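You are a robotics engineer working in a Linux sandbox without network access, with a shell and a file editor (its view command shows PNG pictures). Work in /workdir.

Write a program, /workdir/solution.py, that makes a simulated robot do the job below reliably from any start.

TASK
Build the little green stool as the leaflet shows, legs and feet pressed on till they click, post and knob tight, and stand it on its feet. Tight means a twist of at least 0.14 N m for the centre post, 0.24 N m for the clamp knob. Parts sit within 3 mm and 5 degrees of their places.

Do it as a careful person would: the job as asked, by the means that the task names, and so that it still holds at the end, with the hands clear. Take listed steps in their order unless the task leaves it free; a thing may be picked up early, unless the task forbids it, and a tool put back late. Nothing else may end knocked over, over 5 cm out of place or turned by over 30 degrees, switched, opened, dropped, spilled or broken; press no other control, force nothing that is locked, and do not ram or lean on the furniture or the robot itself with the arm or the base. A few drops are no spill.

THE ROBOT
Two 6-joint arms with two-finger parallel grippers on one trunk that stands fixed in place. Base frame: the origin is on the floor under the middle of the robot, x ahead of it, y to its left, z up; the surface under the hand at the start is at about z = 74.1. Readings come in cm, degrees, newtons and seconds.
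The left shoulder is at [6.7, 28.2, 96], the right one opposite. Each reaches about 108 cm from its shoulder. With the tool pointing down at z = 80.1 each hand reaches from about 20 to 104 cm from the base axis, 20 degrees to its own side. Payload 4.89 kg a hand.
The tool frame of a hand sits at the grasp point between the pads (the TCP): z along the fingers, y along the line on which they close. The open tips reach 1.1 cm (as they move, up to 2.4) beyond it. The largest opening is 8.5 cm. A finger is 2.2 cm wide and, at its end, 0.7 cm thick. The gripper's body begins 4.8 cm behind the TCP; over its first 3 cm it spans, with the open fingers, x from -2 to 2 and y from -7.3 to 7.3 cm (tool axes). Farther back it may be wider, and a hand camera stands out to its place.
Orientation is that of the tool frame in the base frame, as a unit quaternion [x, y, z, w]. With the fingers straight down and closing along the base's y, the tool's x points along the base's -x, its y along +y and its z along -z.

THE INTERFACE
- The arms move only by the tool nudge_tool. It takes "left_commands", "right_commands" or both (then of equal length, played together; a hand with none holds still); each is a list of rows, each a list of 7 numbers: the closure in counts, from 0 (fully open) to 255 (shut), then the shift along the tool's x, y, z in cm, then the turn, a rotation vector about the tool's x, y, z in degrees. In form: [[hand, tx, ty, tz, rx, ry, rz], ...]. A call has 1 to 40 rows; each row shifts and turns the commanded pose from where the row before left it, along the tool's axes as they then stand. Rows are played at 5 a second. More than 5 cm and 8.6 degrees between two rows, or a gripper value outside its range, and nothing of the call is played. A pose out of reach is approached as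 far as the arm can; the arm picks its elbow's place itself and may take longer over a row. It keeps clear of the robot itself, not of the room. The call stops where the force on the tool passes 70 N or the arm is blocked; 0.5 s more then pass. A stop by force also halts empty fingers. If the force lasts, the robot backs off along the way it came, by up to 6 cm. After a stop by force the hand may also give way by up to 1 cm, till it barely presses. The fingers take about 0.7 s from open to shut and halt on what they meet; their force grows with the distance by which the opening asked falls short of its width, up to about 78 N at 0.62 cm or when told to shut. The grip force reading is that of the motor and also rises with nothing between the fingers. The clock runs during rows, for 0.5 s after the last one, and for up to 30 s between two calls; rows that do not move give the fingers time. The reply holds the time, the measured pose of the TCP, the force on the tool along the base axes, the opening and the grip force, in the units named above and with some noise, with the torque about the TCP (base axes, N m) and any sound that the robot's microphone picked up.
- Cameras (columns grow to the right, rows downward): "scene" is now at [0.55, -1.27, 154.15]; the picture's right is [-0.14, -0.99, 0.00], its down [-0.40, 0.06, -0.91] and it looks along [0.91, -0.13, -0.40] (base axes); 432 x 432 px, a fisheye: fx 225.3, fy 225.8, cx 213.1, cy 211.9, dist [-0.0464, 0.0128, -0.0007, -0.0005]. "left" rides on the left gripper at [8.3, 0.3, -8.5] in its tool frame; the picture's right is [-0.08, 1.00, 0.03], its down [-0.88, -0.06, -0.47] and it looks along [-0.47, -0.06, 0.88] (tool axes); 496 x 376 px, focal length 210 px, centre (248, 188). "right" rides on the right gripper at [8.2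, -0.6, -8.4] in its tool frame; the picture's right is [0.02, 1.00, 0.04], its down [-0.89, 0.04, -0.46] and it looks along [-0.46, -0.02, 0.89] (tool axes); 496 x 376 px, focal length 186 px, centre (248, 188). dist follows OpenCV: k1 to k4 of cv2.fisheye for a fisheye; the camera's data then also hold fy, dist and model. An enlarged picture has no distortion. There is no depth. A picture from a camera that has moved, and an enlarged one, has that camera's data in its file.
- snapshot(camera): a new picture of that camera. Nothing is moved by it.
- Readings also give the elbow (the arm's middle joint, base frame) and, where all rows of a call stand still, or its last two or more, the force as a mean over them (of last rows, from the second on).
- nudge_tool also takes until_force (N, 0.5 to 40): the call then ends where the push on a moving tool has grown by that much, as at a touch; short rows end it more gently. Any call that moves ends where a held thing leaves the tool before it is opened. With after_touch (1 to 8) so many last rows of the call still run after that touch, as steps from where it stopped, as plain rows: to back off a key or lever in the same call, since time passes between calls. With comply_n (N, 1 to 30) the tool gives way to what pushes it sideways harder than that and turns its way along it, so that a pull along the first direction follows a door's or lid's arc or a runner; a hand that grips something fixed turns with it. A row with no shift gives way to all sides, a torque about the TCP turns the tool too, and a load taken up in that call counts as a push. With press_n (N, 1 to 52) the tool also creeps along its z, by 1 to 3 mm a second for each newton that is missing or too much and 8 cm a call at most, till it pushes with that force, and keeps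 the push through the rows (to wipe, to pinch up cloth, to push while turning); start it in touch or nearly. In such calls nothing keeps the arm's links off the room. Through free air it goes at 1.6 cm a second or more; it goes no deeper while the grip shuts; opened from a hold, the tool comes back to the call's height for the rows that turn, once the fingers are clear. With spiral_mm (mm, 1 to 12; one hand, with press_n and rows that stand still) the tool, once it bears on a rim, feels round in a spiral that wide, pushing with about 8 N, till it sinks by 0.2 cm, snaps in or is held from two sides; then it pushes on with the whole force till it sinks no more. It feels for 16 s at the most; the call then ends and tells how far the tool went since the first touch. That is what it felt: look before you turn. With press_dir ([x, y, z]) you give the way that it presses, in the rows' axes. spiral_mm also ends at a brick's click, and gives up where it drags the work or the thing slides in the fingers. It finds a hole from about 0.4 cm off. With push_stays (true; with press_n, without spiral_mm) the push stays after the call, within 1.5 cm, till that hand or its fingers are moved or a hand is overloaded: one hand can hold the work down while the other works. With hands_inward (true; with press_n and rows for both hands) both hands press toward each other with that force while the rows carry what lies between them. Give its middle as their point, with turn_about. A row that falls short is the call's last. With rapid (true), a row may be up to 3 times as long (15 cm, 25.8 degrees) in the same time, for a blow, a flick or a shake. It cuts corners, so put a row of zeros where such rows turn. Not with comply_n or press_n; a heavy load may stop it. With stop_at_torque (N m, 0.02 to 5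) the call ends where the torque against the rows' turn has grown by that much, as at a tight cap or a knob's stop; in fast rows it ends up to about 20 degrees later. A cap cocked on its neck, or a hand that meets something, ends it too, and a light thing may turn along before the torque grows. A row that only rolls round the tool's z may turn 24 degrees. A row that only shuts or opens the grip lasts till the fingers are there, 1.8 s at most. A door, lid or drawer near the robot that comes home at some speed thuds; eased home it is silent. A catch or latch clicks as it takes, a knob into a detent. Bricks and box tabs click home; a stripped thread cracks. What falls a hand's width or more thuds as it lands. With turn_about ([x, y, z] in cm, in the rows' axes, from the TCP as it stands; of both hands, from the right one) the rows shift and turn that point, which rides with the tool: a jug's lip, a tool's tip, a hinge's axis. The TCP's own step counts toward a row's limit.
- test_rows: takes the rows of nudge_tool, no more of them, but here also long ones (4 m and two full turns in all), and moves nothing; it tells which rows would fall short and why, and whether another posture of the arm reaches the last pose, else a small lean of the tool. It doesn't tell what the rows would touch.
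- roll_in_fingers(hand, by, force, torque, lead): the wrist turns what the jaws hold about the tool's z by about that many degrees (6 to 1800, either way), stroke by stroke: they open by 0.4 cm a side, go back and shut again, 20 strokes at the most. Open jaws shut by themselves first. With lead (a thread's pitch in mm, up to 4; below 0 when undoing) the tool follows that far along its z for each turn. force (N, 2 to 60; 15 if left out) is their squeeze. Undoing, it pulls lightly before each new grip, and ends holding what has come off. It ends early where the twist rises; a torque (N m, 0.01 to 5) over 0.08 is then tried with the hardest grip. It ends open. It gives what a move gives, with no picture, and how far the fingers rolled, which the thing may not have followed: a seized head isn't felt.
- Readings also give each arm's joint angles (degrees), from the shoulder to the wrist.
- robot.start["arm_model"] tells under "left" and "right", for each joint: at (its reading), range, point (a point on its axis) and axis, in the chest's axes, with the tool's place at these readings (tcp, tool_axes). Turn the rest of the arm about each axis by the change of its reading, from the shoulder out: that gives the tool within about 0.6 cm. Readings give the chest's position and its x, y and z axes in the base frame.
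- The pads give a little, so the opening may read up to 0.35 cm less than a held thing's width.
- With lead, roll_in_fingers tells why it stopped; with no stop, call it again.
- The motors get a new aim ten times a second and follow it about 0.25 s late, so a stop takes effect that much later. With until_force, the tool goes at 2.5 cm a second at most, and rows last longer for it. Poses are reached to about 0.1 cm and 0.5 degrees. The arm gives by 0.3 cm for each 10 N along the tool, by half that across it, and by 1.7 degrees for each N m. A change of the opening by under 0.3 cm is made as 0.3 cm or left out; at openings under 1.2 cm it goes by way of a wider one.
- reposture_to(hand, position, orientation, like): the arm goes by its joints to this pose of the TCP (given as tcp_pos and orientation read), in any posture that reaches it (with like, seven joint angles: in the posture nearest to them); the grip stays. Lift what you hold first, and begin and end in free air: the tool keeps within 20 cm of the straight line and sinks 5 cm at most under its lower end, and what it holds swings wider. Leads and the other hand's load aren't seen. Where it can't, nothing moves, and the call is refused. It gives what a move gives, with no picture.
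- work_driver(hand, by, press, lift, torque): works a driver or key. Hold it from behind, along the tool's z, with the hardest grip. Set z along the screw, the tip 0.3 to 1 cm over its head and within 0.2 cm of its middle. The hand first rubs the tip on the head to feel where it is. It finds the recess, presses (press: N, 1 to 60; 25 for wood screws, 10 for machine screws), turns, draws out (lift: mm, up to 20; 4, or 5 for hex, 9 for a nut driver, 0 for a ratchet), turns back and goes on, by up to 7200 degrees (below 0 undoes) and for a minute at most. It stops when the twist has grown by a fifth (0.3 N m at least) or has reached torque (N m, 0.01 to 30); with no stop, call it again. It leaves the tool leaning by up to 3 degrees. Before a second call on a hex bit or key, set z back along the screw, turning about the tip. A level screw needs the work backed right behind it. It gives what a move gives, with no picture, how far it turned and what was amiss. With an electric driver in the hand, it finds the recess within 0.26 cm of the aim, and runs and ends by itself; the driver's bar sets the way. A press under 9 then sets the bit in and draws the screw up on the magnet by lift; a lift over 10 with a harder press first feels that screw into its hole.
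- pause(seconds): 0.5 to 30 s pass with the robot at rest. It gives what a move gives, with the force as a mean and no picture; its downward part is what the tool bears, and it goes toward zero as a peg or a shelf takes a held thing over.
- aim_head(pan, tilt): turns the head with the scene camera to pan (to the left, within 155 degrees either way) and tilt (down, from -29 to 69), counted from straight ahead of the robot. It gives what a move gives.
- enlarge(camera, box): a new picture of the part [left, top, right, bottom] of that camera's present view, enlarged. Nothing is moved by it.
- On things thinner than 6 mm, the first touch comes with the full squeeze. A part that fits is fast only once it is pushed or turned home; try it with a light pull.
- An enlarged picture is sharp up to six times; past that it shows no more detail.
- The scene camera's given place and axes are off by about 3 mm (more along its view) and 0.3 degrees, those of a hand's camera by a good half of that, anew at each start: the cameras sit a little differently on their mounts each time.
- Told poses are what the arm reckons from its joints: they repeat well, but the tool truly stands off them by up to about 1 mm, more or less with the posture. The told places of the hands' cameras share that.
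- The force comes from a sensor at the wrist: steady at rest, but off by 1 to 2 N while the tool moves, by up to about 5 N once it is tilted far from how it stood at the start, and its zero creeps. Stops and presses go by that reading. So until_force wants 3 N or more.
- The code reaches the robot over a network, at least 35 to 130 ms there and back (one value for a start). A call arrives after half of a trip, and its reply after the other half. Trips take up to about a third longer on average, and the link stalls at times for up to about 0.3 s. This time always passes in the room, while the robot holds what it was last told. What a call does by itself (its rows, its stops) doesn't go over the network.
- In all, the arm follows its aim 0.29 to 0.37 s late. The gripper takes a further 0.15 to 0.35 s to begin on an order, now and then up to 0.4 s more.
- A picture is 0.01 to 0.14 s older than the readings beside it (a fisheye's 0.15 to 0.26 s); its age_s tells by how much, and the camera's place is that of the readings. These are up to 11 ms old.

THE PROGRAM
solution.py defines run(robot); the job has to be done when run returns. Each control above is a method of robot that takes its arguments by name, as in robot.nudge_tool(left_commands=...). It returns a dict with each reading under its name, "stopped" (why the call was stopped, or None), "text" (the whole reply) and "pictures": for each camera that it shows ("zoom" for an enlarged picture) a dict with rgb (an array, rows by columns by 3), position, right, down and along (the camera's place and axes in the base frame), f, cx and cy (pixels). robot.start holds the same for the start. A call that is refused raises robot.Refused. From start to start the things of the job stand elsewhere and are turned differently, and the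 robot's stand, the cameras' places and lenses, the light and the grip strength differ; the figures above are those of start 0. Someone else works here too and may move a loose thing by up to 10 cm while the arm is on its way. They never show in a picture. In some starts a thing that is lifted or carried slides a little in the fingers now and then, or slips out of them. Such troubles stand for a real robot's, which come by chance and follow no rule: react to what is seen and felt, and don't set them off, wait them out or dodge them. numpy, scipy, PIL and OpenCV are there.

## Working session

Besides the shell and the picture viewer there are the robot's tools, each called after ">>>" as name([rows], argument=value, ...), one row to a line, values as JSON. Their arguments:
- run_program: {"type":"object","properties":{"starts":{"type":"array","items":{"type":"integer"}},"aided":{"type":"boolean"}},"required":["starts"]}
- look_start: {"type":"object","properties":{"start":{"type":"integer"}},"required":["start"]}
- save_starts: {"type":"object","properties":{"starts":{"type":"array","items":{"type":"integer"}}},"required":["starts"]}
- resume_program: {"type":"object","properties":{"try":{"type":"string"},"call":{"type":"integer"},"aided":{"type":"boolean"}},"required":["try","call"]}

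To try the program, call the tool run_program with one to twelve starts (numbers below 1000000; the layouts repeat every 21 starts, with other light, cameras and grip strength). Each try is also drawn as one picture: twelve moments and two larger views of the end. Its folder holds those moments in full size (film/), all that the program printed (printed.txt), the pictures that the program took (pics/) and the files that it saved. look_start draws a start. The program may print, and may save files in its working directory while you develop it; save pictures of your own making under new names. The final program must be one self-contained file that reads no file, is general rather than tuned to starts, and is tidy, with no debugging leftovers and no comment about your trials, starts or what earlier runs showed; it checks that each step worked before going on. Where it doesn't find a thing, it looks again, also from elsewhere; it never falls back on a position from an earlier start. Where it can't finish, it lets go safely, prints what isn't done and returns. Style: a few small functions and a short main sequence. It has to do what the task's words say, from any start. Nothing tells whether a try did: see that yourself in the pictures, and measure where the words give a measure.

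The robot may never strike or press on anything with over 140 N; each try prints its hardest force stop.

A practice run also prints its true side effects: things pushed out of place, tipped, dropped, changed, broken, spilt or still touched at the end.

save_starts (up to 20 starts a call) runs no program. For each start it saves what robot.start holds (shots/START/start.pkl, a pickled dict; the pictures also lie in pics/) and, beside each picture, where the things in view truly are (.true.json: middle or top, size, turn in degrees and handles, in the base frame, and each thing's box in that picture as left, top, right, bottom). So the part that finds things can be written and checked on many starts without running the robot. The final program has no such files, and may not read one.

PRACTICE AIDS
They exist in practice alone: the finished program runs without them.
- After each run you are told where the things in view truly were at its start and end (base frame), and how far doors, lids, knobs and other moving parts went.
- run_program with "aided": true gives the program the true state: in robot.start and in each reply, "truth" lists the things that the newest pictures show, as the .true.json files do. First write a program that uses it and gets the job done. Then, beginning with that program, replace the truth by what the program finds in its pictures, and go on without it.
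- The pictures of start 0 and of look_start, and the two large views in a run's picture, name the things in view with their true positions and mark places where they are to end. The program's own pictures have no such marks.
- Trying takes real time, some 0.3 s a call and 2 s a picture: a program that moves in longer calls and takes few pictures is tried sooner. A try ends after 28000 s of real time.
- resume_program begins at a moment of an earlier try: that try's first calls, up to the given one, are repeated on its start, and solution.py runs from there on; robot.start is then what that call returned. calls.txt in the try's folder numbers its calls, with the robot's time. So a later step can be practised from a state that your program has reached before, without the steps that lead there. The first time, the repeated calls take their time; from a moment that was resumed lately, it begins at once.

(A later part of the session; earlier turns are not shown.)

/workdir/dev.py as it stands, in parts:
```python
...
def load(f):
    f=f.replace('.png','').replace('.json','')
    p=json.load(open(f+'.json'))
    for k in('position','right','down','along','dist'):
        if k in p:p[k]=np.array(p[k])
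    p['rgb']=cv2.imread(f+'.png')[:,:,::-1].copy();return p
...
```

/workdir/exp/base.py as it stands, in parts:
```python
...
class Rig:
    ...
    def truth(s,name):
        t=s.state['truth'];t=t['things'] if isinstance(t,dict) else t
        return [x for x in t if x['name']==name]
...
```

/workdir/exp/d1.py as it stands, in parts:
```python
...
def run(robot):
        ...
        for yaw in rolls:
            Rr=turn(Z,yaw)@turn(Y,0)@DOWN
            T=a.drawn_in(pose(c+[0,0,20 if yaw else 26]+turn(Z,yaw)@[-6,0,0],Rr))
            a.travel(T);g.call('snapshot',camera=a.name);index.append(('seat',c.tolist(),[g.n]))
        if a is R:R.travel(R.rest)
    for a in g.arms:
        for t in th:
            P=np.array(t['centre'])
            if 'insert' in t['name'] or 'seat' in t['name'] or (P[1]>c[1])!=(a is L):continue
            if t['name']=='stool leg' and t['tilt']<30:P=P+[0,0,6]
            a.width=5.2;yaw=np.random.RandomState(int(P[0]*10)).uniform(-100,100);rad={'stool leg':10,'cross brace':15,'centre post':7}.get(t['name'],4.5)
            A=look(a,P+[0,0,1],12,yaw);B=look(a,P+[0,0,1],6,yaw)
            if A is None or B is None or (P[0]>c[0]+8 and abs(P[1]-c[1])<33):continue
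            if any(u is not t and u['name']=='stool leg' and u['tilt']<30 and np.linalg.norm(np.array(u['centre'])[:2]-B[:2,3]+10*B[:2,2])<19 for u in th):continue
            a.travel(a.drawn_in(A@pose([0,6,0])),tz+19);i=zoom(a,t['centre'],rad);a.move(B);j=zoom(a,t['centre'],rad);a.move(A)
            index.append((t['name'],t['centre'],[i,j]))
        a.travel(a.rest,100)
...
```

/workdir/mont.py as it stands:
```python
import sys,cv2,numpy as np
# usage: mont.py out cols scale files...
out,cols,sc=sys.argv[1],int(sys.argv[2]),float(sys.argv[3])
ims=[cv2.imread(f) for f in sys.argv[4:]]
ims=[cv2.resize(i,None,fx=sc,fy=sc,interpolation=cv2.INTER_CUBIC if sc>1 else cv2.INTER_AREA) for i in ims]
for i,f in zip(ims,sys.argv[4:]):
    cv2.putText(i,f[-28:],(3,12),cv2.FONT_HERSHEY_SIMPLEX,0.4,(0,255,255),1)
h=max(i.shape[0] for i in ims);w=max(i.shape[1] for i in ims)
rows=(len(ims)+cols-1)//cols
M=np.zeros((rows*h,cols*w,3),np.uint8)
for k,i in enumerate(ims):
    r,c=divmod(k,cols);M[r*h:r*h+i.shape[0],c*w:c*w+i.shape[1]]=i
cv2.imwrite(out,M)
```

>>> run_program(starts=[26,27,28,29,30,31,32,33,34,35,36,37], aided=true)

```text
start 26: the program ran to its end; ended at 98 s after 73 calls; force stops 0; side effects: none; picture: runs/017_start26/film.png
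truly, at the start (base frame, cm): stool seat middle [83.2, 1.4, 75.5], turned 103.0 degrees; cross brace middle [85.8, -33.5, 75.6], turned 112.0 degrees; centre post middle [72.1, 33.9, 75.8], turned 3.0 degrees; stool leg middle [68.5, 26.1, 76.0], turned -59.0 degrees; stool leg middle [76.9, 48.5, 75.3], turned -85.0 degrees; stool leg middle [101.2, 32.3, 75.3], turned -156.0 degrees; stool leg middle [96.6, 47.5, 75.3], turned -135.0 degrees; clamp knob middle [71.0, -27.9, 75.5], turned -139.0 degrees; rubber foot middle [70.0, -20.5, 75.6], turned -100.0 degrees; rubber foot middle [71.5, -40.4, 75.6], turned 17.0 degrees; rubber foot middle [75.4, 18.4, 75.6], turned -162.0 degrees; rubber foot middle [73.1, -33.4, 75.6], turned 121.0 degrees; stool brace insert middle [80.2, -30.0, 74.5], turned -78.0 degrees; stool leg insert middle [78.9, 28.0, 75.3], turned -78.0 degrees
truly, at the end (base frame, cm): stool seat middle [83.2, 1.4, 75.5], turned 103.0 degrees; cross brace middle [85.8, -33.5, 75.6], turned 112.0 degrees; centre post middle [72.1, 33.9, 75.8], turned 3.0 degrees; stool leg middle [68.5, 26.1, 76.0], turned -59.0 degrees; stool leg middle [76.9, 48.5, 75.3], turned -85.0 degrees; stool leg middle [101.2, 32.3, 75.3], turned -156.0 degrees; stool leg middle [96.6, 47.5, 75.3], turned -135.0 degrees; clamp knob middle [71.0, -27.9, 75.5], turned -139.0 degrees; rubber foot middle [70.0, -20.5, 75.6], turned -100.0 degrees; rubber foot middle [71.5, -40.4, 75.6], turned 17.0 degrees; rubber foot middle [75.4, 18.4, 75.6], turned -162.0 degrees; rubber foot middle [73.1, -33.4, 75.6], turned 121.0 degrees

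start 27: the program ran to its end; ended at 80 s after 63 calls; force stops 0; side effects: none; picture: runs/017_start27/film.png
truly, at the start (base frame, cm): stool seat middle [83.6, -10.6, 76.5], turned -177.0 degrees; cross brace middle [94.7, -35.3, 76.6], turned -141.0 degrees; centre post middle [76.4, 21.9, 76.7], turned -128.0 degrees; stool leg middle [73.4, 30.0, 76.9], turned -85.0 degrees; stool leg middle [78.3, 7.7, 76.2], turned -94.0 degrees; stool leg middle [106.1, 15.8, 76.2], turned 124.0 degrees; stool leg middle [104.9, 10.9, 76.2], turned -47.0 degrees; clamp knob middle [75.4, -46.7, 76.4], turned 3.0 degrees; rubber foot middle [74.8, -31.1, 76.6], turned 132.0 degrees; rubber foot middle [71.5, 15.3, 76.5], turned 128.0 degrees; rubber foot middle [67.8, -29.2, 75.7], turned 73.0 degrees; rubber foot middle [70.7, -38.4, 76.2], turned 4.0 degrees; stool leg insert middle [84.7, 20.3, 76.2], turned -96.0 degrees; stool brace insert middle [85.5, -38.3, 75.4], turned -91.0 degrees
truly, at the end (base frame, cm): stool seat middle [83.6, -10.6, 76.5], turned -177.0 degrees; cross brace middle [94.7, -35.3, 76.6], turned -141.0 degrees; centre post middle [76.4, 21.9, 76.7], turned -128.0 degrees; stool leg middle [73.4, 30.0, 76.9], turned -85.0 degrees; stool leg middle [78.3, 7.7, 76.2], turned -94.0 degrees; stool leg middle [106.1, 15.8, 76.2], turned 124.0 degrees; stool leg middle [104.9, 10.9, 76.2], turned -47.0 degrees; clamp knob middle [75.4, -46.7, 76.4], turned 3.0 degrees; rubber foot middle [74.8, -31.1, 76.6], turned 132.0 degrees; rubber foot middle [71.5, 15.3, 76.5], turned 128.0 degrees; rubber foot middle [67.8, -29.2, 75.7], turned 73.0 degrees; rubber foot middle [70.7, -38.4, 76.2], turned 4.0 degrees

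start 28: the program ran to its end; ended at 86 s after 68 calls; force stops 0; side effects: none; picture: runs/017_start28/film.png
truly, at the start (base frame, cm): stool seat middle [89.9, -11.7, 75.8], turned -147.0 degrees; cross brace middle [99.4, -50.8, 75.7], turned -118.0 degrees; centre post middle [64.3, 18.7, 76.0], turned 22.0 degrees; stool leg middle [65.6, 10.1, 75.9], turned -97.0 degrees; stool leg middle [92.4, 4.0, 75.5], turned 101.0 degrees; stool leg middle [93.5, 29.9, 75.5], turned -88.0 degrees; stool leg middle [87.3, 17.2, 81.7], turned 8.0 degrees; clamp knob middle [74.6, -52.7, 75.7], turned -67.0 degrees; rubber foot middle [79.7, -33.2, 75.9], turned 169.0 degrees; rubber foot middle [69.1, 7.3, 75.8], turned -18.0 degrees; rubber foot middle [78.0, -40.8, 75.9], turned -70.0 degrees; rubber foot middle [74.7, -46.5, 75.9], turned 102.0 degrees; stool leg insert middle [77.8, 18.4, 75.5], turned -69.0 degrees
truly, at the end (base frame, cm): stool seat middle [89.9, -11.7, 75.8], turned -147.0 degrees; cross brace middle [99.4, -50.8, 75.7], turned -118.0 degrees; centre post middle [64.3, 18.7, 76.0], turned 22.0 degrees; stool leg middle [65.6, 10.1, 75.9], turned -97.0 degrees; stool leg middle [92.4, 4.0, 75.5], turned 101.0 degrees; stool leg middle [93.5, 29.9, 75.5], turned -88.0 degrees; stool leg middle [87.3, 17.2, 81.7], turned 8.0 degrees; clamp knob middle [74.6, -52.7, 75.7], turned -67.0 degrees; rubber foot middle [79.7, -33.2, 75.9], turned 169.0 degrees; rubber foot middle [69.1, 7.3, 75.8], turned -18.0 degrees; rubber foot middle [78.0, -40.8, 75.9], turned -70.0 degrees; rubber foot middle [74.7, -46.5, 75.9], turned 102.0 degrees

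start 29: the program ran to its end; ended at 77 s after 58 calls; force stops 0; side effects: none; picture: runs/017_start29/film.png
truly, at the start (base frame, cm): stool seat middle [85.9, 3.4, 75.2], turned 12.0 degrees; cross brace middle [94.7, -25.8, 75.4], turned 107.0 degrees; centre post middle [74.2, 33.3, 75.4], turned 59.0 degrees; stool leg middle [70.9, 39.5, 74.9], turned -144.0 degrees; stool leg middle [85.7, 22.3, 81.1], turned 115.0 degrees; stool leg middle [99.0, 31.3, 74.9], turned -78.0 degrees; stool leg middle [102.2, 40.8, 74.9], turned -74.0 degrees; clamp knob middle [76.1, -21.0, 75.1], turned -162.0 degrees; rubber foot middle [81.1, -28.6, 75.3], turned -168.0 degrees; rubber foot middle [82.6, -41.7, 75.3], turned 56.0 degrees; rubber foot middle [80.5, -33.9, 75.3], turned 124.0 degrees; rubber foot middle [75.8, 17.5, 75.2], turned -66.0 degrees; stool brace insert middle [90.4, -27.2, 74.1], turned -73.0 degrees; stool leg insert middle [83.9, 26.6, 74.9], turned -73.0 degrees
truly, at the end (base frame, cm): stool seat middle [85.9, 3.4, 75.2], turned 12.0 degrees; cross brace middle [94.7, -25.8, 75.4], turned 107.0 degrees; centre post middle [74.2, 33.3, 75.4], turned 59.0 degrees; stool leg middle [70.9, 39.5, 74.9], turned -144.0 degrees; stool leg middle [85.7, 22.3, 81.1], turned 115.0 degrees; stool leg middle [99.0, 31.3, 74.9], turned -78.0 degrees; stool leg middle [102.2, 40.8, 74.9], turned -74.0 degrees; clamp knob middle [76.1, -21.0, 75.1], turned -162.0 degrees; rubber foot middle [81.1, -28.6, 75.3], turned -168.0 degrees; rubber foot middle [82.6, -41.7, 75.3], turned 56.0 degrees; rubber foot middle [80.5, -33.9, 75.3], turned 124.0 degrees; rubber foot middle [75.8, 17.5, 75.2], turned -66.0 degrees

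start 30: the program ran to its end; ended at 87 s after 68 calls; force stops 0; side effects: none; picture: runs/017_start30/film.png
truly, at the start (base frame, cm): stool seat middle [81.9, -23.1, 76.2], turned -168.0 degrees; cross brace middle [83.4, -60.8, 76.3], turned -93.0 degrees; centre post middle [66.3, 17.1, 76.5], turned 40.0 degrees; stool leg middle [69.5, -3.3, 76.7], turned 167.0 degrees; stool leg middle [90.9, 0.0, 76.7], turned 130.0 degrees; stool leg middle [93.5, 10.2, 81.6], turned -3.0 degrees; stool leg middle [93.6, 17.6, 76.0], turned -57.0 degrees; clamp knob middle [65.1, -45.0, 76.1], turned -144.0 degrees; rubber foot middle [71.4, -39.1, 76.3], turned 93.0 degrees; rubber foot middle [60.1, -57.9, 76.3], turned -43.0 degrees; rubber foot middle [70.0, 7.3, 76.3], turned -24.0 degrees; rubber foot middle [57.8, -52.7, 76.0], turned 41.0 degrees; stool brace insert middle [74.7, -51.8, 75.1], turned -109.0 degrees; stool leg insert middle [76.9, 8.1, 76.0], turned -88.0 degrees
truly, at the end (base frame, cm): stool seat middle [81.9, -23.1, 76.2], turned -168.0 degrees; cross brace middle [83.4, -60.8, 76.3], turned -93.0 degrees; centre post middle [66.3, 17.1, 76.5], turned 40.0 degrees; stool leg middle [69.5, -3.3, 76.7], turned 167.0 degrees; stool leg middle [90.9, 0.0, 76.7], turned 130.0 degrees; stool leg middle [93.5, 10.2, 81.6], turned -3.0 degrees; stool leg middle [93.6, 17.6, 76.0], turned -57.0 degrees; clamp knob middle [65.1, -45.0, 76.1], turned -144.0 degrees; rubber foot middle [71.4, -39.1, 76.3], turned 93.0 degrees; rubber foot middle [60.1, -57.9, 76.3], turned -43.0 degrees; rubber foot middle [70.0, 7.3, 76.3], turned -24.0 degrees; rubber foot middle [57.8, -52.7, 76.0], turned 41.0 degrees

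start 31: the program ran to its end; ended at 78 s after 58 calls; force stops 0; side effects: none; picture: runs/017_start31/film.png
truly, at the start (base frame, cm): stool seat middle [79.6, -22.9, 76.6], turned -164.0 degrees; cross brace middle [78.5, -57.7, 76.8], turned -121.0 degrees; centre post middle [74.3, 7.6, 77.0], turned -58.0 degrees; stool leg middle [74.0, 14.6, 82.6], turned -177.0 degrees; stool leg middle [94.3, -8.2, 76.3], turned -78.0 degrees; stool leg middle [88.4, 24.3, 76.3], turned -91.0 degrees; stool leg middle [98.4, 7.5, 76.3], turned 23.0 degrees; clamp knob middle [64.2, -2.0, 75.7], turned 28.0 degrees; rubber foot middle [66.8, -43.5, 76.7], turned 92.0 degrees; rubber foot middle [58.5, -61.9, 76.7], turned -55.0 degrees; rubber foot middle [59.2, -52.4, 76.7], turned 27.0 degrees; rubber foot middle [61.6, -41.1, 76.7], turned -45.0 degrees; stool leg insert middle [80.7, 6.9, 76.3], turned -88.0 degrees; stool brace insert middle [70.9, -55.1, 75.6], turned -107.0 degrees
truly, at the end (base frame, cm): stool seat middle [79.6, -22.9, 76.6], turned -164.0 degrees; cross brace middle [78.5, -57.7, 76.8], turned -121.0 degrees; centre post middle [74.3, 7.6, 77.0], turned -58.0 degrees; stool leg middle [74.0, 14.6, 82.6], turned -177.0 degrees; stool leg middle [94.3, -8.2, 76.3], turned -78.0 degrees; stool leg middle [88.4, 24.3, 76.3], turned -91.0 degrees; stool leg middle [98.4, 7.5, 76.3], turned 23.0 degrees; clamp knob middle [64.2, -2.0, 75.7], turned 28.0 degrees; rubber foot middle [66.8, -43.5, 76.7], turned 92.0 degrees; rubber foot middle [58.5, -61.9, 76.7], turned -55.0 degrees; rubber foot middle [59.2, -52.4, 76.7], turned 27.0 degrees; rubber foot middle [61.6, -41.1, 76.7], turned -45.0 degrees

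start 32: the program ran to its end; ended at 89 s after 68 calls; force stops 0; side effects: none; picture: runs/017_start32/film.png
truly, at the start (base frame, cm): stool seat middle [81.4, -0.5, 76.3], turned -80.0 degrees; cross brace middle [88.2, -38.2, 76.4], turned 160.0 degrees; centre post middle [69.5, 28.7, 76.6], turned 120.0 degrees; stool leg middle [69.8, 22.3, 76.8], turned -10.0 degrees; stool leg middle [70.4, 12.7, 76.0], turned -91.0 degrees; stool leg middle [100.8, 31.9, 76.0], turned -176.0 degrees; stool leg middle [104.1, 23.0, 76.0], turned -30.0 degrees; clamp knob middle [67.8, 37.4, 76.2], turned -25.0 degrees; rubber foot middle [65.7, -24.1, 76.3], turned 77.0 degrees; rubber foot middle [68.9, -42.7, 76.3], turned -175.0 degrees; rubber foot middle [68.0, -35.7, 76.3], turned -119.0 degrees; rubber foot middle [72.0, -24.9, 76.3], turned 125.0 degrees; stool brace insert middle [78.4, -30.2, 75.1], turned -78.0 degrees; stool leg insert middle [79.6, 29.2, 76.0], turned -85.0 degrees
truly, at the end (base frame, cm): stool seat middle [81.4, -0.5, 76.3], turned -80.0 degrees; cross brace middle [88.2, -38.2, 76.4], turned 160.0 degrees; centre post middle [69.5, 28.7, 76.6], turned 120.0 degrees; stool leg middle [69.8, 22.3, 76.8], turned -10.0 degrees; stool leg middle [70.4, 12.7, 76.0], turned -91.0 degrees; stool leg middle [100.8, 31.9, 76.0], turned -176.0 degrees; stool leg middle [104.1, 23.0, 76.0], turned -30.0 degrees; clamp knob middle [67.8, 37.4, 76.2], turned -25.0 degrees; rubber foot middle [65.7, -24.1, 76.3], turned 77.0 degrees; rubber foot middle [68.9, -42.7, 76.3], turned -175.0 degrees; rubber foot middle [68.0, -35.7, 76.3], turned -119.0 degrees; rubber foot middle [72.0, -24.9, 76.3], turned 125.0 degrees

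start 33: the program ran to its end; ended at 79 s after 63 calls; force stops 0; side effects: none; picture: runs/017_start33/film.png
truly, at the start (base frame, cm): stool seat middle [87.6, -3.9, 75.5], turned -4.0 degrees; cross brace middle [88.2, -34.6, 75.7], turned 139.0 degrees; centre post middle [83.4, 43.9, 75.0], turned -134.0 degrees; stool leg middle [74.3, 35.6, 75.9], turned -178.0 degrees; stool leg middle [75.4, 23.0, 75.9], turned -31.0 degrees; stool leg middle [102.8, 25.3, 75.4], turned 72.0 degrees; stool leg middle [101.3, 17.8, 80.6], turned -154.0 degrees; clamp knob middle [84.1, 14.1, 74.6], turned -98.0 degrees; rubber foot middle [74.6, -27.0, 75.6], turned 69.0 degrees; rubber foot middle [68.9, -42.0, 75.6], turned 82.0 degrees; rubber foot middle [64.6, -25.4, 75.6], turned 85.0 degrees; rubber foot middle [68.9, -37.4, 75.6], turned -169.0 degrees; stool brace insert middle [79.0, -31.7, 74.4], turned -84.0 degrees; stool leg insert middle [84.0, 27.5, 75.2], turned -106.0 degrees
truly, at the end (base frame, cm): stool seat middle [87.6, -3.9, 75.5], turned -4.0 degrees; cross brace middle [88.2, -34.6, 75.7], turned 139.0 degrees; centre post middle [83.4, 43.9, 75.0], turned -134.0 degrees; stool leg middle [74.3, 35.6, 75.9], turned -178.0 degrees; stool leg middle [75.4, 23.0, 75.9], turned -31.0 degrees; stool leg middle [102.8, 25.3, 75.4], turned 72.0 degrees; stool leg middle [101.3, 17.8, 80.6], turned -154.0 degrees; clamp knob middle [84.1, 14.1, 74.6], turned -98.0 degrees; rubber foot middle [74.6, -27.0, 75.6], turned 69.0 degrees; rubber foot middle [68.9, -42.0, 75.6], turned 82.0 degrees; rubber foot middle [64.6, -25.4, 75.6], turned 85.0 degrees; rubber foot middle [68.9, -37.4, 75.6], turned -169.0 degrees

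start 34: the program ran to its end; ended at 79 s after 63 calls; force stops 0; side effects: none; picture: runs/017_start34/film.png
truly, at the start (base frame, cm): stool seat middle [87.5, -1.7, 75.1], turned -80.0 degrees; cross brace middle [94.7, -43.3, 75.2], turned 121.0 degrees; centre post middle [64.4, 30.5, 75.4], turned -19.0 degrees; stool leg middle [68.7, 37.6, 75.5], turned 46.0 degrees; stool leg middle [85.8, 13.1, 74.8], turned -91.0 degrees; stool leg middle [96.6, 24.7, 74.8], turned 100.0 degrees; stool leg middle [85.9, 22.1, 81.3], turned -61.0 degrees; clamp knob middle [69.4, 21.3, 75.0], turned 135.0 degrees; rubber foot middle [69.1, -26.4, 75.2], turned 145.0 degrees; rubber foot middle [77.4, -41.9, 75.2], turned 120.0 degrees; rubber foot middle [80.1, -29.5, 75.2], turned -5.0 degrees; rubber foot middle [71.9, -36.3, 75.2], turned -171.0 degrees; stool brace insert middle [85.6, -33.9, 74.0], turned -74.0 degrees; stool leg insert middle [76.9, 26.5, 74.8], turned -87.0 degrees
truly, at the end (base frame, cm): stool seat middle [87.5, -1.7, 75.1], turned -80.0 degrees; cross brace middle [94.7, -43.3, 75.2], turned 121.0 degrees; centre post middle [64.4, 30.5, 75.4], turned -19.0 degrees; stool leg middle [68.7, 37.6, 75.5], turned 46.0 degrees; stool leg middle [85.8, 13.1, 74.8], turned -91.0 degrees; stool leg middle [96.6, 24.7, 74.8], turned 100.0 degrees; stool leg middle [85.9, 22.1, 81.3], turned -61.0 degrees; clamp knob middle [69.4, 21.3, 75.0], turned 135.0 degrees; rubber foot middle [69.1, -26.4, 75.2], turned 145.0 degrees; rubber foot middle [77.4, -41.9, 75.2], turned 120.0 degrees; rubber foot middle [80.1, -29.5, 75.2], turned -5.0 degrees; rubber foot middle [71.9, -36.3, 75.2], turned -171.0 degrees

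start 35: the program crashed; ended at 90 s after 70 calls; force stops 1, the hardest at 70 N; side effects: fan is still touched; picture: runs/017_start35/film.png
truly, at the start (base frame, cm): stool seat middle [87.5, 9.3, 76.2], turned -126.0 degrees; cross brace middle [86.7, -23.3, 76.2], turned 94.0 degrees; centre post middle [64.1, 44.5, 76.4], turned 178.0 degrees; stool leg middle [75.0, 28.3, 76.2], turned -143.0 degrees; stool leg middle [83.0, 51.5, 82.1], turned -48.0 degrees; stool leg middle [99.5, 40.3, 75.9], turned -44.0 degrees; stool leg middle [91.7, 54.2, 75.9], turned 117.0 degrees; clamp knob middle [74.5, -8.7, 76.1], turned 56.0 degrees; rubber foot middle [74.3, -28.5, 76.3], turned 5.0 degrees; rubber foot middle [73.8, -20.7, 76.3], turned -113.0 degrees; rubber foot middle [72.9, -14.4, 76.3], turned -162.0 degrees; rubber foot middle [67.3, 30.3, 76.2], turned 93.0 degrees; stool leg insert middle [77.7, 40.5, 75.9], turned -81.0 degrees; stool brace insert middle [83.4, -19.1, 75.1], turned -94.0 degrees
truly, at the end (base frame, cm): stool seat middle [87.5, 9.3, 76.2], turned -126.0 degrees; cross brace middle [86.7, -23.3, 76.2], turned 94.0 degrees; centre post middle [64.1, 44.5, 76.4], turned 178.0 degrees; stool leg middle [75.0, 28.3, 76.2], turned -143.0 degrees; stool leg middle [83.0, 51.5, 82.1], turned -48.0 degrees; stool leg middle [99.5, 40.3, 75.9], turned -44.0 degrees; stool leg middle [91.7, 54.2, 75.9], turned 117.0 degrees; clamp knob middle [74.5, -8.7, 76.1], turned 56.0 degrees; rubber foot middle [74.3, -28.5, 76.3], turned 5.0 degrees; rubber foot middle [67.3, 30.3, 76.2], turned 93.0 degrees; desk fan vanes middle [44.9, -79.2, 122.3], turned to -0.2 degrees (shut 0.0, open 180.0); desk fan middle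 [45.7, -82.9, 115.6], turned -168.0 degrees; desk fan speed dial middle [44.1, -75.4, 100.7], turned to 0.0 degrees (shut 0.0, open 120.0); desk fan cord middle [36.2, -99.8, 99.7]
truly, parts that move: desk fan vanes turns from 0 (shut) to 180 (open) degrees: 0 at the start, -0.2 to 0.1 on the way, -0.2 at the end; desk fan speed dial turns from 0 (shut) to 120 (open) degrees: 0 at the start, 0 to 0 on the way, 0 at the end
Traceback (most recent call last):
  File "solution.py", line 288, in run
    a.travel(a.drawn_in(A@pose([0,6,0])),tz+19);i=zoom(a,t['centre'],rad);a.move(B);j=zoom(a,t['centre'],rad);a.move(A)
                                                                          ~~~~~~^^^
  File "solution.py", line 172, in move
    self.check(poses[-1])
    ~~~~~~~~~~^^^^^^^^^^^
  File "solution.py", line 168, in check
    raise Failed(f'the {self.name} hand did not get to its place')
<run_path>.Failed: the right hand did not get to its place

start 36: the program ran to its end; ended at 92 s after 73 calls; force stops 0; side effects: none; picture: runs/017_start36/film.png
truly, at the start (base frame, cm): stool seat middle [85.7, -16.5, 75.5], turned -165.0 degrees; cross brace middle [89.8, -39.9, 75.6], turned -122.0 degrees; centre post middle [81.3, -6.7, 75.0], turned -85.0 degrees; stool leg middle [70.1, 19.4, 76.0], turned -74.0 degrees; stool leg middle [92.5, 34.6, 75.3], turned 77.0 degrees; stool leg middle [98.0, 7.1, 75.3], turned -119.0 degrees; stool leg middle [99.7, 16.5, 80.9], turned 103.0 degrees; clamp knob middle [74.0, -53.2, 75.4], turned -149.0 degrees; rubber foot middle [73.9, 12.3, 75.6], turned -16.0 degrees; rubber foot middle [72.2, -57.7, 75.6], turned -106.0 degrees; rubber foot middle [71.8, -42.2, 75.6], turned -103.0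 degrees; rubber foot middle [68.0, -43.8, 75.6], turned 0.0 degrees; stool leg insert middle [80.5, 13.2, 75.3], turned -85.0 degrees; stool brace insert middle [81.1, -46.5, 74.4], turned -86.0 degrees
truly, at the end (base frame, cm): stool seat middle [85.7, -16.5, 75.5], turned -165.0 degrees; cross brace middle [89.8, -39.9, 75.6], turned -122.0 degrees; centre post middle [81.3, -6.7, 75.0], turned -85.0 degrees; stool leg middle [70.1, 19.4, 76.0], turned -74.0 degrees; stool leg middle [92.5, 34.6, 75.3], turned 77.0 degrees; stool leg middle [98.0, 7.1, 75.3], turned -119.0 degrees; stool leg middle [99.7, 16.5, 80.9], turned 103.0 degrees; clamp knob middle [74.0, -53.2, 75.4], turned -149.0 degrees; rubber foot middle [73.9, 12.3, 75.6], turned -16.0 degrees; rubber foot middle [72.2, -57.7, 75.6], turned -106.0 degrees; rubber foot middle [71.8, -42.2, 75.6], turned -103.0 degrees; rubber foot middle [68.0, -43.8, 75.6], turned 0.0 degrees

start 37: the program ran to its end; ended at 93 s after 73 calls; force stops 0; side effects: none; picture: runs/017_start37/film.png
truly, at the start (base frame, cm): stool seat middle [83.5, -4.9, 75.1], turned 86.0 degrees; cross brace middle [84.2, -43.9, 75.2], turned 172.0 degrees; centre post middle [77.6, 20.0, 75.3], turned 48.0 degrees; stool leg middle [74.4, 22.7, 75.6], turned 54.0 degrees; stool leg middle [76.3, 31.0, 75.6], turned 24.0 degrees; stool leg middle [100.4, 34.9, 74.8], turned -4.0 degrees; stool leg middle [101.3, 24.0, 74.8], turned -96.0 degrees; clamp knob middle [68.2, 23.8, 74.2], turned -22.0 degrees; rubber foot middle [67.3, -29.2, 75.2], turned 12.0 degrees; rubber foot middle [67.7, -47.1, 75.2], turned 93.0 degrees; rubber foot middle [69.4, -36.0, 75.2], turned 65.0 degrees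; rubber foot middle [66.7, -39.7, 75.2], turned -133.0 degrees; stool brace insert middle [77.2, -38.8, 74.0], turned -96.0 degrees; stool leg insert middle [83.0, 22.5, 74.8], turned -95.0 degrees
truly, at the end (base frame, cm): stool seat middle [83.5, -4.9, 75.1], turned 86.0 degrees; cross brace middle [84.2, -43.9, 75.2], turned 172.0 degrees; centre post middle [77.6, 20.0, 75.3], turned 48.0 degrees; stool leg middle [74.4, 22.7, 75.6], turned 54.0 degrees; stool leg middle [76.3, 31.0, 75.6], turned 24.0 degrees; stool leg middle [100.4, 34.9, 74.8], turned -4.0 degrees; stool leg middle [101.3, 24.0, 74.8], turned -96.0 degrees; clamp knob middle [68.2, 23.8, 74.2], turned -22.0 degrees; rubber foot middle [67.3, -29.2, 75.2], turned 12.0 degrees; rubber foot middle [67.7, -47.1, 75.2], turned 93.0 degrees; rubber foot middle [69.4, -36.0, 75.2], turned 65.0 degrees; rubber foot middle [66.7, -39.7, 75.2], turned -133.0 degrees
```

```bash
cd /workdir; tail -qn1 runs/017*/log.txt | cut -c1-20 | tr '\n' ' '; python3 mont.py /tmp/m.png 6 0.66 $(for d in runs/017*; do ls $d/pics/008_left.png $d/pics/009_right.png; done)
```

```text
real 92.234659194946 real 73.844095230102 real 76.926578521728 real 68.002176761627 real 84.214162588119 real 71.470482110977 real 76.370817422866 real 70.444277763366 real 80.125441789627   #70 t90  R2 [42.89 real 93.495534658432 real 88.935933828353 
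```

View /tmp/m.png

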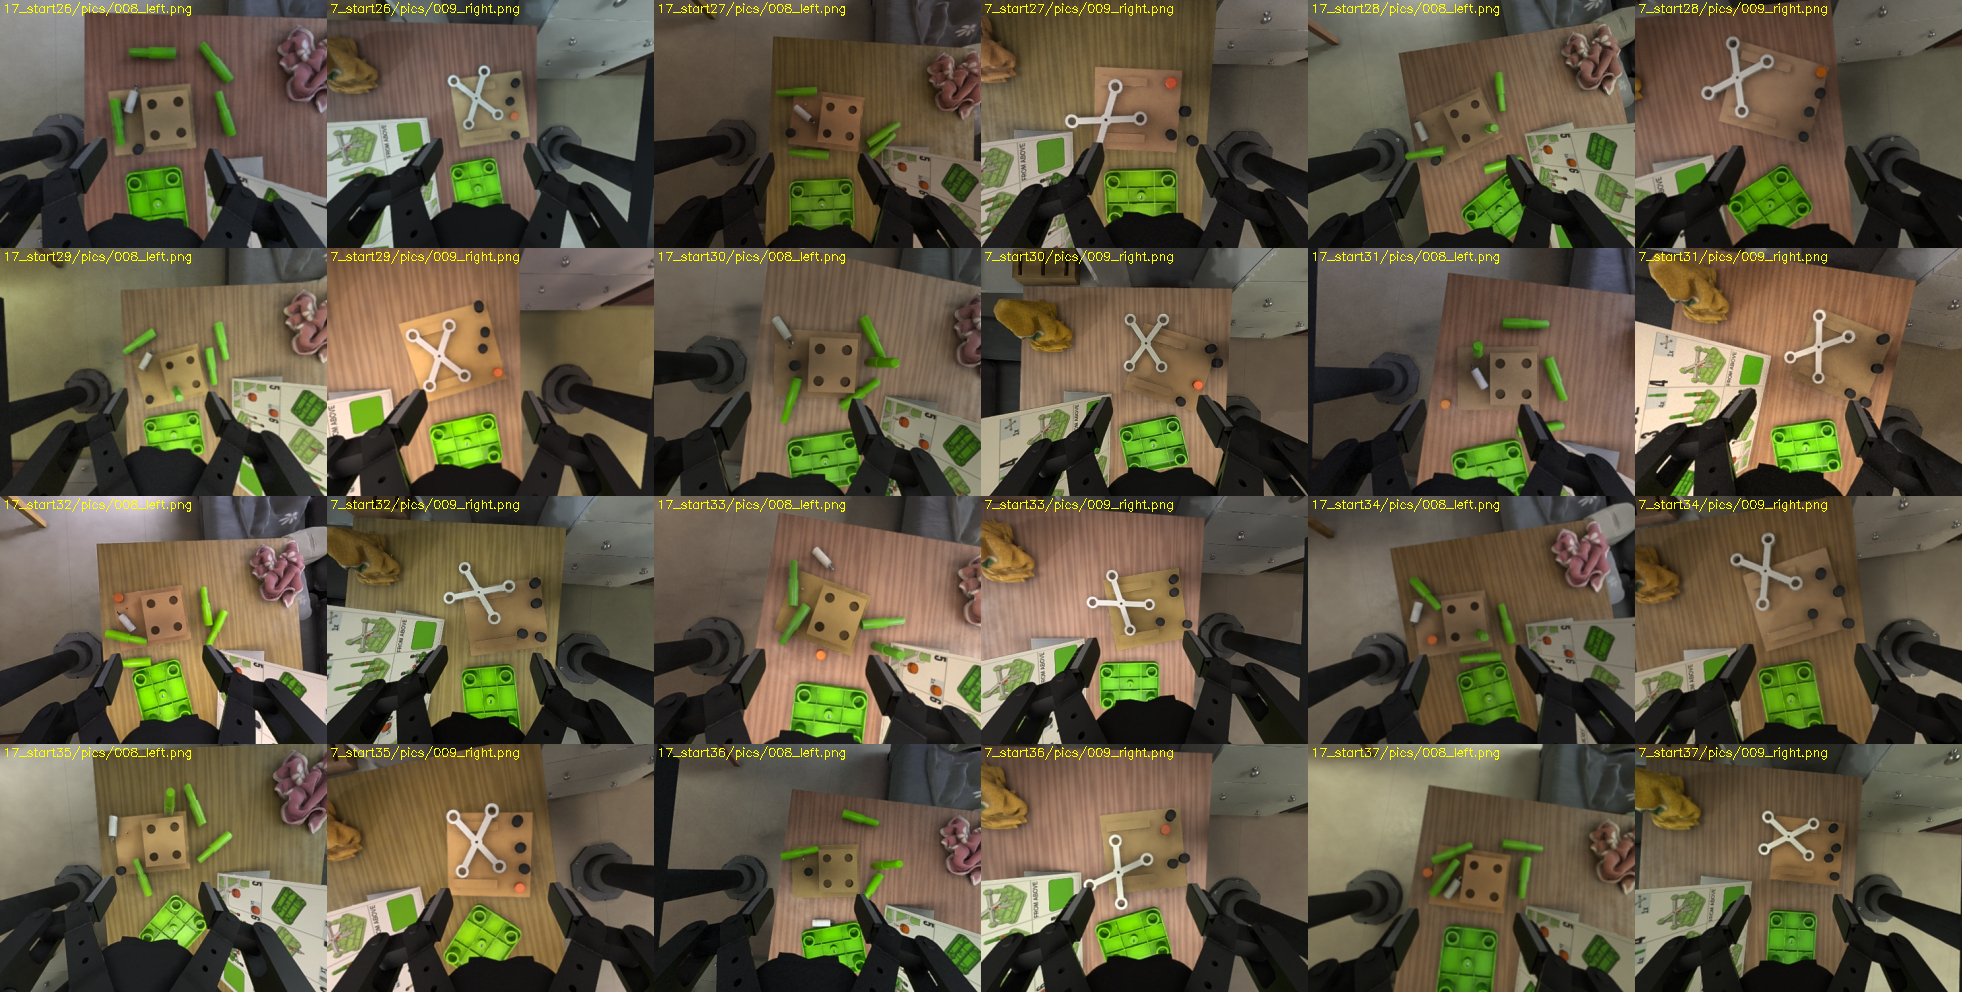

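```bash
cd /workdir && python3 -c "
import json;print([t['name'] for t in json.load(open('runs/017_start35/truth.json')) if 'fan' in t['name']])"; sed -i "s/if 'insert' in t\['name'\] or 'seat' in t\['name'\] or/if t['name'] not in ('stool leg','centre post','clamp knob','rubber foot','cross brace') or/" exp/d1.py; cat src/10* src/20* src/90* exp/d1.py > solution.py; grep -c "not in ('stool leg'" solution.py
```

```text
['desk fan vanes', 'desk fan speed dial']
1
```

>>> run_program(starts=[38,39,40,41,42,43,44,45,46], aided=true)

```text
start 38: the program ran to its end; ended at 88 s after 73 calls; force stops 0; side effects: none; picture: runs/018_start38/film.png
truly, at the start (base frame, cm): stool seat middle [81.4, -22.6, 76.6], turned 6.0 degrees; cross brace middle [88.7, -65.0, 76.7], turned -155.0 degrees; centre post middle [72.4, 18.6, 76.9], turned 103.0 degrees; stool leg middle [80.4, 13.5, 77.1], turned -9.0 degrees; stool leg middle [75.3, -4.2, 76.9], turned -57.0 degrees; stool leg middle [100.5, 14.8, 76.3], turned -124.0 degrees; stool leg middle [102.1, 4.8, 76.3], turned 19.0 degrees; clamp knob middle [76.1, 7.1, 76.5], turned -60.0 degrees; rubber foot middle [69.3, -42.6, 75.9], turned -106.0 degrees; rubber foot middle [67.8, -59.2, 76.7], turned -88.0 degrees; rubber foot middle [77.0, -49.0, 76.7], turned 171.0 degrees; rubber foot middle [74.0, -53.5, 76.7], turned 127.0 degrees; stool leg insert middle [83.5, 6.1, 76.3], turned -101.0 degrees; stool brace insert middle [81.3, -56.8, 75.4], turned -117.0 degrees
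truly, at the end (base frame, cm): stool seat middle [81.4, -22.6, 76.6], turned 6.0 degrees; cross brace middle [88.7, -65.0, 76.7], turned -155.0 degrees; centre post middle [72.4, 18.6, 76.9], turned 103.0 degrees; stool leg middle [80.4, 13.5, 77.1], turned -9.0 degrees; stool leg middle [75.3, -4.2, 76.9], turned -57.0 degrees; stool leg middle [100.5, 14.8, 76.3], turned -124.0 degrees; stool leg middle [102.1, 4.8, 76.3], turned 19.0 degrees; clamp knob middle [76.1, 7.1, 76.5], turned -60.0 degrees; rubber foot middle [69.3, -42.6, 75.9], turned -106.0 degrees; rubber foot middle [67.8, -59.2, 76.7], turned -88.0 degrees; rubber foot middle [77.0, -49.0, 76.7], turned 171.0 degrees; rubber foot middle [74.0, -53.5, 76.7], turned 127.0 degrees

start 39: the program ran to its end; ended at 91 s after 73 calls; force stops 0; side effects: none; picture: runs/018_start39/film.png
truly, at the start (base frame, cm): stool seat middle [88.4, -10.0, 76.6], turned -180.0 degrees; cross brace middle [88.2, -39.7, 76.3], turned -166.0 degrees; centre post middle [79.7, 33.6, 76.0], turned 156.0 degrees; stool leg middle [93.2, 37.2, 76.3], turned -96.0 degrees; stool leg middle [74.0, 23.9, 77.1], turned 150.0 degrees; stool leg middle [102.6, 30.9, 76.3], turned -100.0 degrees; stool leg middle [105.4, 16.7, 76.3], turned 55.0 degrees; clamp knob middle [73.0, 14.3, 76.4], turned -94.0 degrees; rubber foot middle [68.0, -26.8, 76.6], turned -160.0 degrees; rubber foot middle [66.7, -47.8, 76.6], turned 147.0 degrees; rubber foot middle [70.6, -33.9, 76.6], turned 94.0 degrees; rubber foot middle [65.5, -38.9, 76.6], turned 149.0 degrees; stool leg insert middle [85.9, 19.8, 76.3], turned -91.0 degrees
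truly, at the end (base frame, cm): stool seat middle [88.4, -10.0, 76.6], turned -180.0 degrees; cross brace middle [88.2, -39.7, 76.3], turned -166.0 degrees; centre post middle [79.7, 33.6, 76.0], turned 156.0 degrees; stool leg middle [93.2, 37.2, 76.3], turned -96.0 degrees; stool leg middle [74.0, 23.9, 77.1], turned 150.0 degrees; stool leg middle [102.6, 30.9, 76.3], turned -100.0 degrees; stool leg middle [105.4, 16.7, 76.3], turned 55.0 degrees; clamp knob middle [73.0, 14.3, 76.4], turned -94.0 degrees; rubber foot middle [68.0, -26.8, 76.6], turned -160.0 degrees; rubber foot middle [66.7, -47.8, 76.6], turned 147.0 degrees; rubber foot middle [70.6, -33.9, 76.6], turned 94.0 degrees; rubber foot middle [65.5, -38.9, 76.6], turned 149.0 degrees

start 40: the program ran to its end; ended at 59 s after 48 calls; force stops 0; side effects: none; picture: runs/018_start40/film.png
truly, at the start (base frame, cm): stool seat middle [87.8, -5.3, 75.9], turned -109.0 degrees; cross brace middle [87.0, -34.5, 75.8], turned -20.0 degrees; centre post middle [75.4, 22.9, 76.1], turned -52.0 degrees; stool leg middle [85.9, 30.2, 82.2], turned 153.0 degrees; stool leg middle [84.0, 35.8, 76.4], turned -177.0 degrees; stool leg middle [105.8, 25.2, 75.6], turned -106.0 degrees; stool leg middle [102.7, 32.6, 81.4], turned -146.0 degrees; clamp knob middle [89.1, 14.6, 75.7], turned 178.0 degrees; rubber foot middle [73.3, -24.9, 75.9], turned 84.0 degrees; rubber foot middle [67.1, -41.1, 75.9], turned 74.0 degrees; rubber foot middle [72.0, -30.1, 75.9], turned 117.0 degrees; rubber foot middle [70.2, -34.9, 75.9], turned 66.0 degrees; stool brace insert middle [80.5, -36.2, 74.7], turned -104.0 degrees; stool leg insert middle [85.5, 25.3, 75.6], turned -89.0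 degrees
truly, at the end (base frame, cm): stool seat middle [87.8, -5.3, 75.9], turned -109.0 degrees; cross brace middle [87.0, -34.5, 75.8], turned -20.0 degrees; centre post middle [75.4, 22.9, 76.1], turned -52.0 degrees; stool leg middle [85.9, 30.2, 82.2], turned 153.0 degrees; stool leg middle [84.0, 35.8, 76.4], turned -177.0 degrees; stool leg middle [105.8, 25.2, 75.6], turned -106.0 degrees; stool leg middle [102.7, 32.6, 81.4], turned -146.0 degrees; clamp knob middle [89.1, 14.6, 75.7], turned 178.0 degrees; rubber foot middle [73.3, -24.9, 75.9], turned 84.0 degrees; rubber foot middle [67.1, -41.1, 75.9], turned 74.0 degrees; rubber foot middle [72.0, -30.1, 75.9], turned 117.0 degrees; rubber foot middle [70.2, -34.9, 75.9], turned 66.0 degrees

start 41: the program ran to its end; ended at 75 s after 58 calls; force stops 0; side effects: none; picture: runs/018_start41/film.png
truly, at the start (base frame, cm): stool seat middle [84.0, 0.8, 75.6], turned 13.0 degrees; cross brace middle [92.2, -37.6, 75.4], turned -98.0 degrees; centre post middle [65.1, 30.3, 75.9], turned 57.0 degrees; stool leg middle [66.4, 24.6, 81.7], turned -148.0 degrees; stool leg middle [63.5, 36.3, 75.3], turned -156.0 degrees; stool leg middle [92.6, 35.2, 75.3], turned -92.0 degrees; stool leg middle [92.2, 22.2, 75.3], turned -123.0 degrees; clamp knob middle [67.0, -26.4, 75.5], turned -11.0 degrees; rubber foot middle [62.1, 16.4, 75.6], turned -161.0 degrees; rubber foot middle [66.9, -42.1, 75.6], turned 173.0 degrees; rubber foot middle [73.4, -45.8, 75.6], turned -26.0 degrees; rubber foot middle [71.2, -37.8, 75.6], turned 102.0 degrees; stool leg insert middle [73.2, 25.7, 75.3], turned -74.0 degrees; stool brace insert middle [79.0, -36.0, 74.4], turned -79.0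 degrees
truly, at the end (base frame, cm): stool seat middle [84.0, 0.8, 75.6], turned 13.0 degrees; cross brace middle [102.1, -36.4, 75.0], turned -103.0 degrees; centre post middle [65.1, 30.3, 75.9], turned 57.0 degrees; stool leg middle [66.4, 24.6, 81.7], turned -148.0 degrees; stool leg middle [63.5, 36.3, 75.3], turned -156.0 degrees; stool leg middle [92.6, 35.2, 75.3], turned -92.0 degrees; stool leg middle [92.2, 22.2, 75.3], turned -123.0 degrees; clamp knob middle [67.0, -26.4, 75.5], turned -11.0 degrees; rubber foot middle [62.1, 16.4, 75.6], turned -161.0 degrees; rubber foot middle [66.9, -42.1, 75.6], turned 173.0 degrees; rubber foot middle [73.4, -45.8, 75.6], turned -26.0 degrees; rubber foot middle [71.2, -37.8, 75.6], turned 102.0 degrees

start 42: the program ran to its end; ended at 73 s after 58 calls; force stops 0; side effects: none; picture: runs/018_start42/film.png
truly, at the start (base frame, cm): stool seat middle [76.5, -11.6, 75.9], turned -103.0 degrees; cross brace middle [76.2, -54.3, 75.8], turned -158.0 degrees; centre post middle [68.0, 19.6, 76.1], turned 19.0 degrees; stool leg middle [74.9, 31.4, 75.9], turned -14.0 degrees; stool leg middle [75.8, 13.9, 82.1], turned -60.0 degrees; stool leg middle [87.5, 30.8, 75.6], turned 179.0 degrees; stool leg middle [93.7, 18.8, 75.6], turned 81.0 degrees; clamp knob middle [63.4, 10.4, 75.8], turned -104.0 degrees; rubber foot middle [66.3, -30.0, 76.0], turned -119.0 degrees; rubber foot middle [61.8, -45.1, 76.0], turned 179.0 degrees; rubber foot middle [69.6, -35.3, 76.0], turned -117.0 degrees; rubber foot middle [74.2, -36.0, 76.0], turned 69.0 degrees; stool brace insert middle [76.8, -40.9, 74.8], turned -106.0 degrees; stool leg insert middle [76.1, 18.7, 75.6], turned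 -99.0 degrees
truly, at the end (base frame, cm): stool seat middle [76.5, -11.6, 75.9], turned -103.0 degrees; cross brace middle [76.2, -54.3, 75.8], turned -158.0 degrees; centre post middle [68.0, 19.6, 76.1], turned 19.0 degrees; stool leg middle [74.9, 31.4, 75.9], turned -14.0 degrees; stool leg middle [75.8, 13.9, 82.1], turned -60.0 degrees; stool leg middle [87.5, 30.8, 75.6], turned 179.0 degrees; stool leg middle [93.7, 18.8, 75.6], turned 81.0 degrees; clamp knob middle [63.4, 10.4, 75.8], turned -104.0 degrees; rubber foot middle [66.3, -30.0, 76.0], turned -119.0 degrees; rubber foot middle [61.8, -45.1, 76.0], turned 179.0 degrees; rubber foot middle [69.6, -35.3, 76.0], turned -117.0 degrees; rubber foot middle [74.2, -36.0, 76.0], turned 69.0 degrees

start 43: the program ran to its end; ended at 92 s after 73 calls; force stops 0; side effects: none; picture: runs/018_start43/film.png
truly, at the start (base frame, cm): stool seat middle [82.2, -6.9, 76.0], turned -79.0 degrees; cross brace middle [92.9, -42.0, 75.9], turned 1.0 degrees; centre post middle [81.3, 6.0, 75.5], turned 102.0 degrees; stool leg middle [71.0, 25.9, 76.5], turned -47.0 degrees; stool leg middle [71.1, 18.6, 76.5], turned -34.0 degrees; stool leg middle [92.2, 40.9, 75.7], turned 57.0 degrees; stool leg middle [99.0, 30.8, 75.7], turned -103.0 degrees; clamp knob middle [73.6, -46.5, 75.9], turned -44.0 degrees; rubber foot middle [75.5, 15.7, 76.1], turned 19.0 degrees; rubber foot middle [70.0, -35.3, 76.0], turned 121.0 degrees; rubber foot middle [95.7, -25.0, 75.3], turned -21.0 degrees; rubber foot middle [65.4, -46.3, 75.9], turned 44.0 degrees; stool leg insert middle [81.0, 21.1, 75.7], turned -77.0 degrees; stool brace insert middle [79.6, -37.1, 74.8], turned -86.0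 degrees
truly, at the end (base frame, cm): stool seat middle [82.2, -6.9, 76.0], turned -79.0 degrees; cross brace middle [92.9, -42.0, 75.9], turned 1.0 degrees; centre post middle [81.3, 6.0, 75.5], turned 102.0 degrees; stool leg middle [71.0, 25.9, 76.5], turned -47.0 degrees; stool leg middle [71.1, 18.6, 76.5], turned -34.0 degrees; stool leg middle [92.2, 40.9, 75.7], turned 57.0 degrees; stool leg middle [99.0, 30.8, 75.7], turned -103.0 degrees; clamp knob middle [73.6, -46.5, 75.9], turned -44.0 degrees; rubber foot middle [75.5, 15.7, 76.1], turned 19.0 degrees; rubber foot middle [70.0, -35.3, 76.0], turned 121.0 degrees; rubber foot middle [95.7, -25.0, 75.3], turned -21.0 degrees; rubber foot middle [65.4, -46.3, 75.9], turned 44.0 degrees

start 44: the simulator could not run this start; take another

start 45: the program ran to its end; ended at 85 s after 68 calls; force stops 0; side effects: none; picture: runs/018_start45/film.png
truly, at the start (base frame, cm): stool seat middle [87.1, -12.3, 75.5], turned -43.0 degrees; cross brace middle [90.3, -47.7, 75.7], turned 38.0 degrees; centre post middle [77.9, -2.7, 75.0], turned -43.0 degrees; stool leg middle [84.7, 32.2, 75.2], turned 94.0 degrees; stool leg middle [77.4, 18.1, 76.0], turned -3.0 degrees; stool leg middle [106.2, 12.5, 75.2], turned -154.0 degrees; stool leg middle [91.8, 13.0, 81.6], turned 3.0 degrees; clamp knob middle [70.6, 21.6, 75.4], turned -114.0 degrees; rubber foot middle [75.0, -31.8, 75.6], turned 76.0 degrees; rubber foot middle [67.4, -46.1, 75.6], turned 119.0 degrees; rubber foot middle [75.8, -39.1, 75.6], turned -105.0 degrees; rubber foot middle [69.0, -35.4, 75.6], turned -78.0 degrees; stool brace insert middle [81.7, -39.8, 74.4], turned -107.0 degrees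; stool leg insert middle [82.8, 17.1, 75.2], turned -85.0 degrees
truly, at the end (base frame, cm): stool seat middle [87.1, -12.3, 75.5], turned -43.0 degrees; cross brace middle [90.3, -47.7, 75.7], turned 38.0 degrees; centre post middle [77.9, -2.7, 75.0], turned -43.0 degrees; stool leg middle [84.7, 32.2, 75.2], turned 94.0 degrees; stool leg middle [77.4, 18.1, 76.0], turned -3.0 degrees; stool leg middle [106.2, 12.5, 75.2], turned -154.0 degrees; stool leg middle [91.8, 13.0, 81.6], turned 3.0 degrees; clamp knob middle [70.6, 21.6, 75.4], turned -114.0 degrees; rubber foot middle [75.0, -31.8, 75.6], turned 76.0 degrees; rubber foot middle [67.4, -46.1, 75.6], turned 119.0 degrees; rubber foot middle [75.8, -39.1, 75.6], turned -105.0 degrees; rubber foot middle [69.0, -35.4, 75.6], turned -78.0 degrees

start 46: the program ran to its end; ended at 85 s after 73 calls; force stops 0; side effects: none; picture: runs/018_start46/film.png
truly, at the start (base frame, cm): stool seat middle [87.9, -1.7, 74.9], turned 101.0 degrees; cross brace middle [92.9, -39.6, 74.9], turned 70.0 degrees; centre post middle [64.5, 5.3, 74.4], turned -107.0 degrees; stool leg middle [67.0, 37.5, 74.9], turned -8.0 degrees; stool leg middle [64.7, 19.8, 75.3], turned 72.0 degrees; stool leg middle [97.4, 20.8, 74.6], turned 5.0 degrees; stool leg middle [93.1, 27.2, 74.6], turned 3.0 degrees; clamp knob middle [74.9, -47.0, 74.8], turned 22.0 degrees; rubber foot middle [75.5, -24.8, 75.0], turned 55.0 degrees; rubber foot middle [72.7, -34.2, 75.0], turned 11.0 degrees; rubber foot middle [72.2, -29.9, 75.0], turned -76.0 degrees; rubber foot middle [69.0, 24.0, 74.9], turned 127.0 degrees; stool leg insert middle [77.9, 26.2, 74.6], turned -83.0 degrees
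truly, at the end (base frame, cm): stool seat middle [87.9, -1.7, 74.9], turned 101.0 degrees; cross brace middle [92.9, -39.6, 74.9], turned 70.0 degrees; centre post middle [64.5, 5.3, 74.4], turned -107.0 degrees; stool leg middle [67.0, 37.5, 74.9], turned -8.0 degrees; stool leg middle [64.7, 19.8, 75.3], turned 72.0 degrees; stool leg middle [97.4, 20.8, 74.6], turned 5.0 degrees; stool leg middle [93.1, 27.2, 74.6], turned 3.0 degrees; clamp knob middle [74.9, -47.0, 74.8], turned 22.0 degrees; rubber foot middle [75.5, -24.8, 75.0], turned 55.0 degrees; rubber foot middle [72.7, -34.2, 75.0], turned 11.0 degrees; rubber foot middle [72.2, -29.9, 75.0], turned -76.0 degrees; rubber foot middle [69.0, 24.0, 74.9], turned 127.0 degrees
```

```bash
cd /workdir; python3 mont.py /tmp/m.png 7 0.55 runs/01[78]*/pics/006_zoom.png
```

```text
(no output)
```

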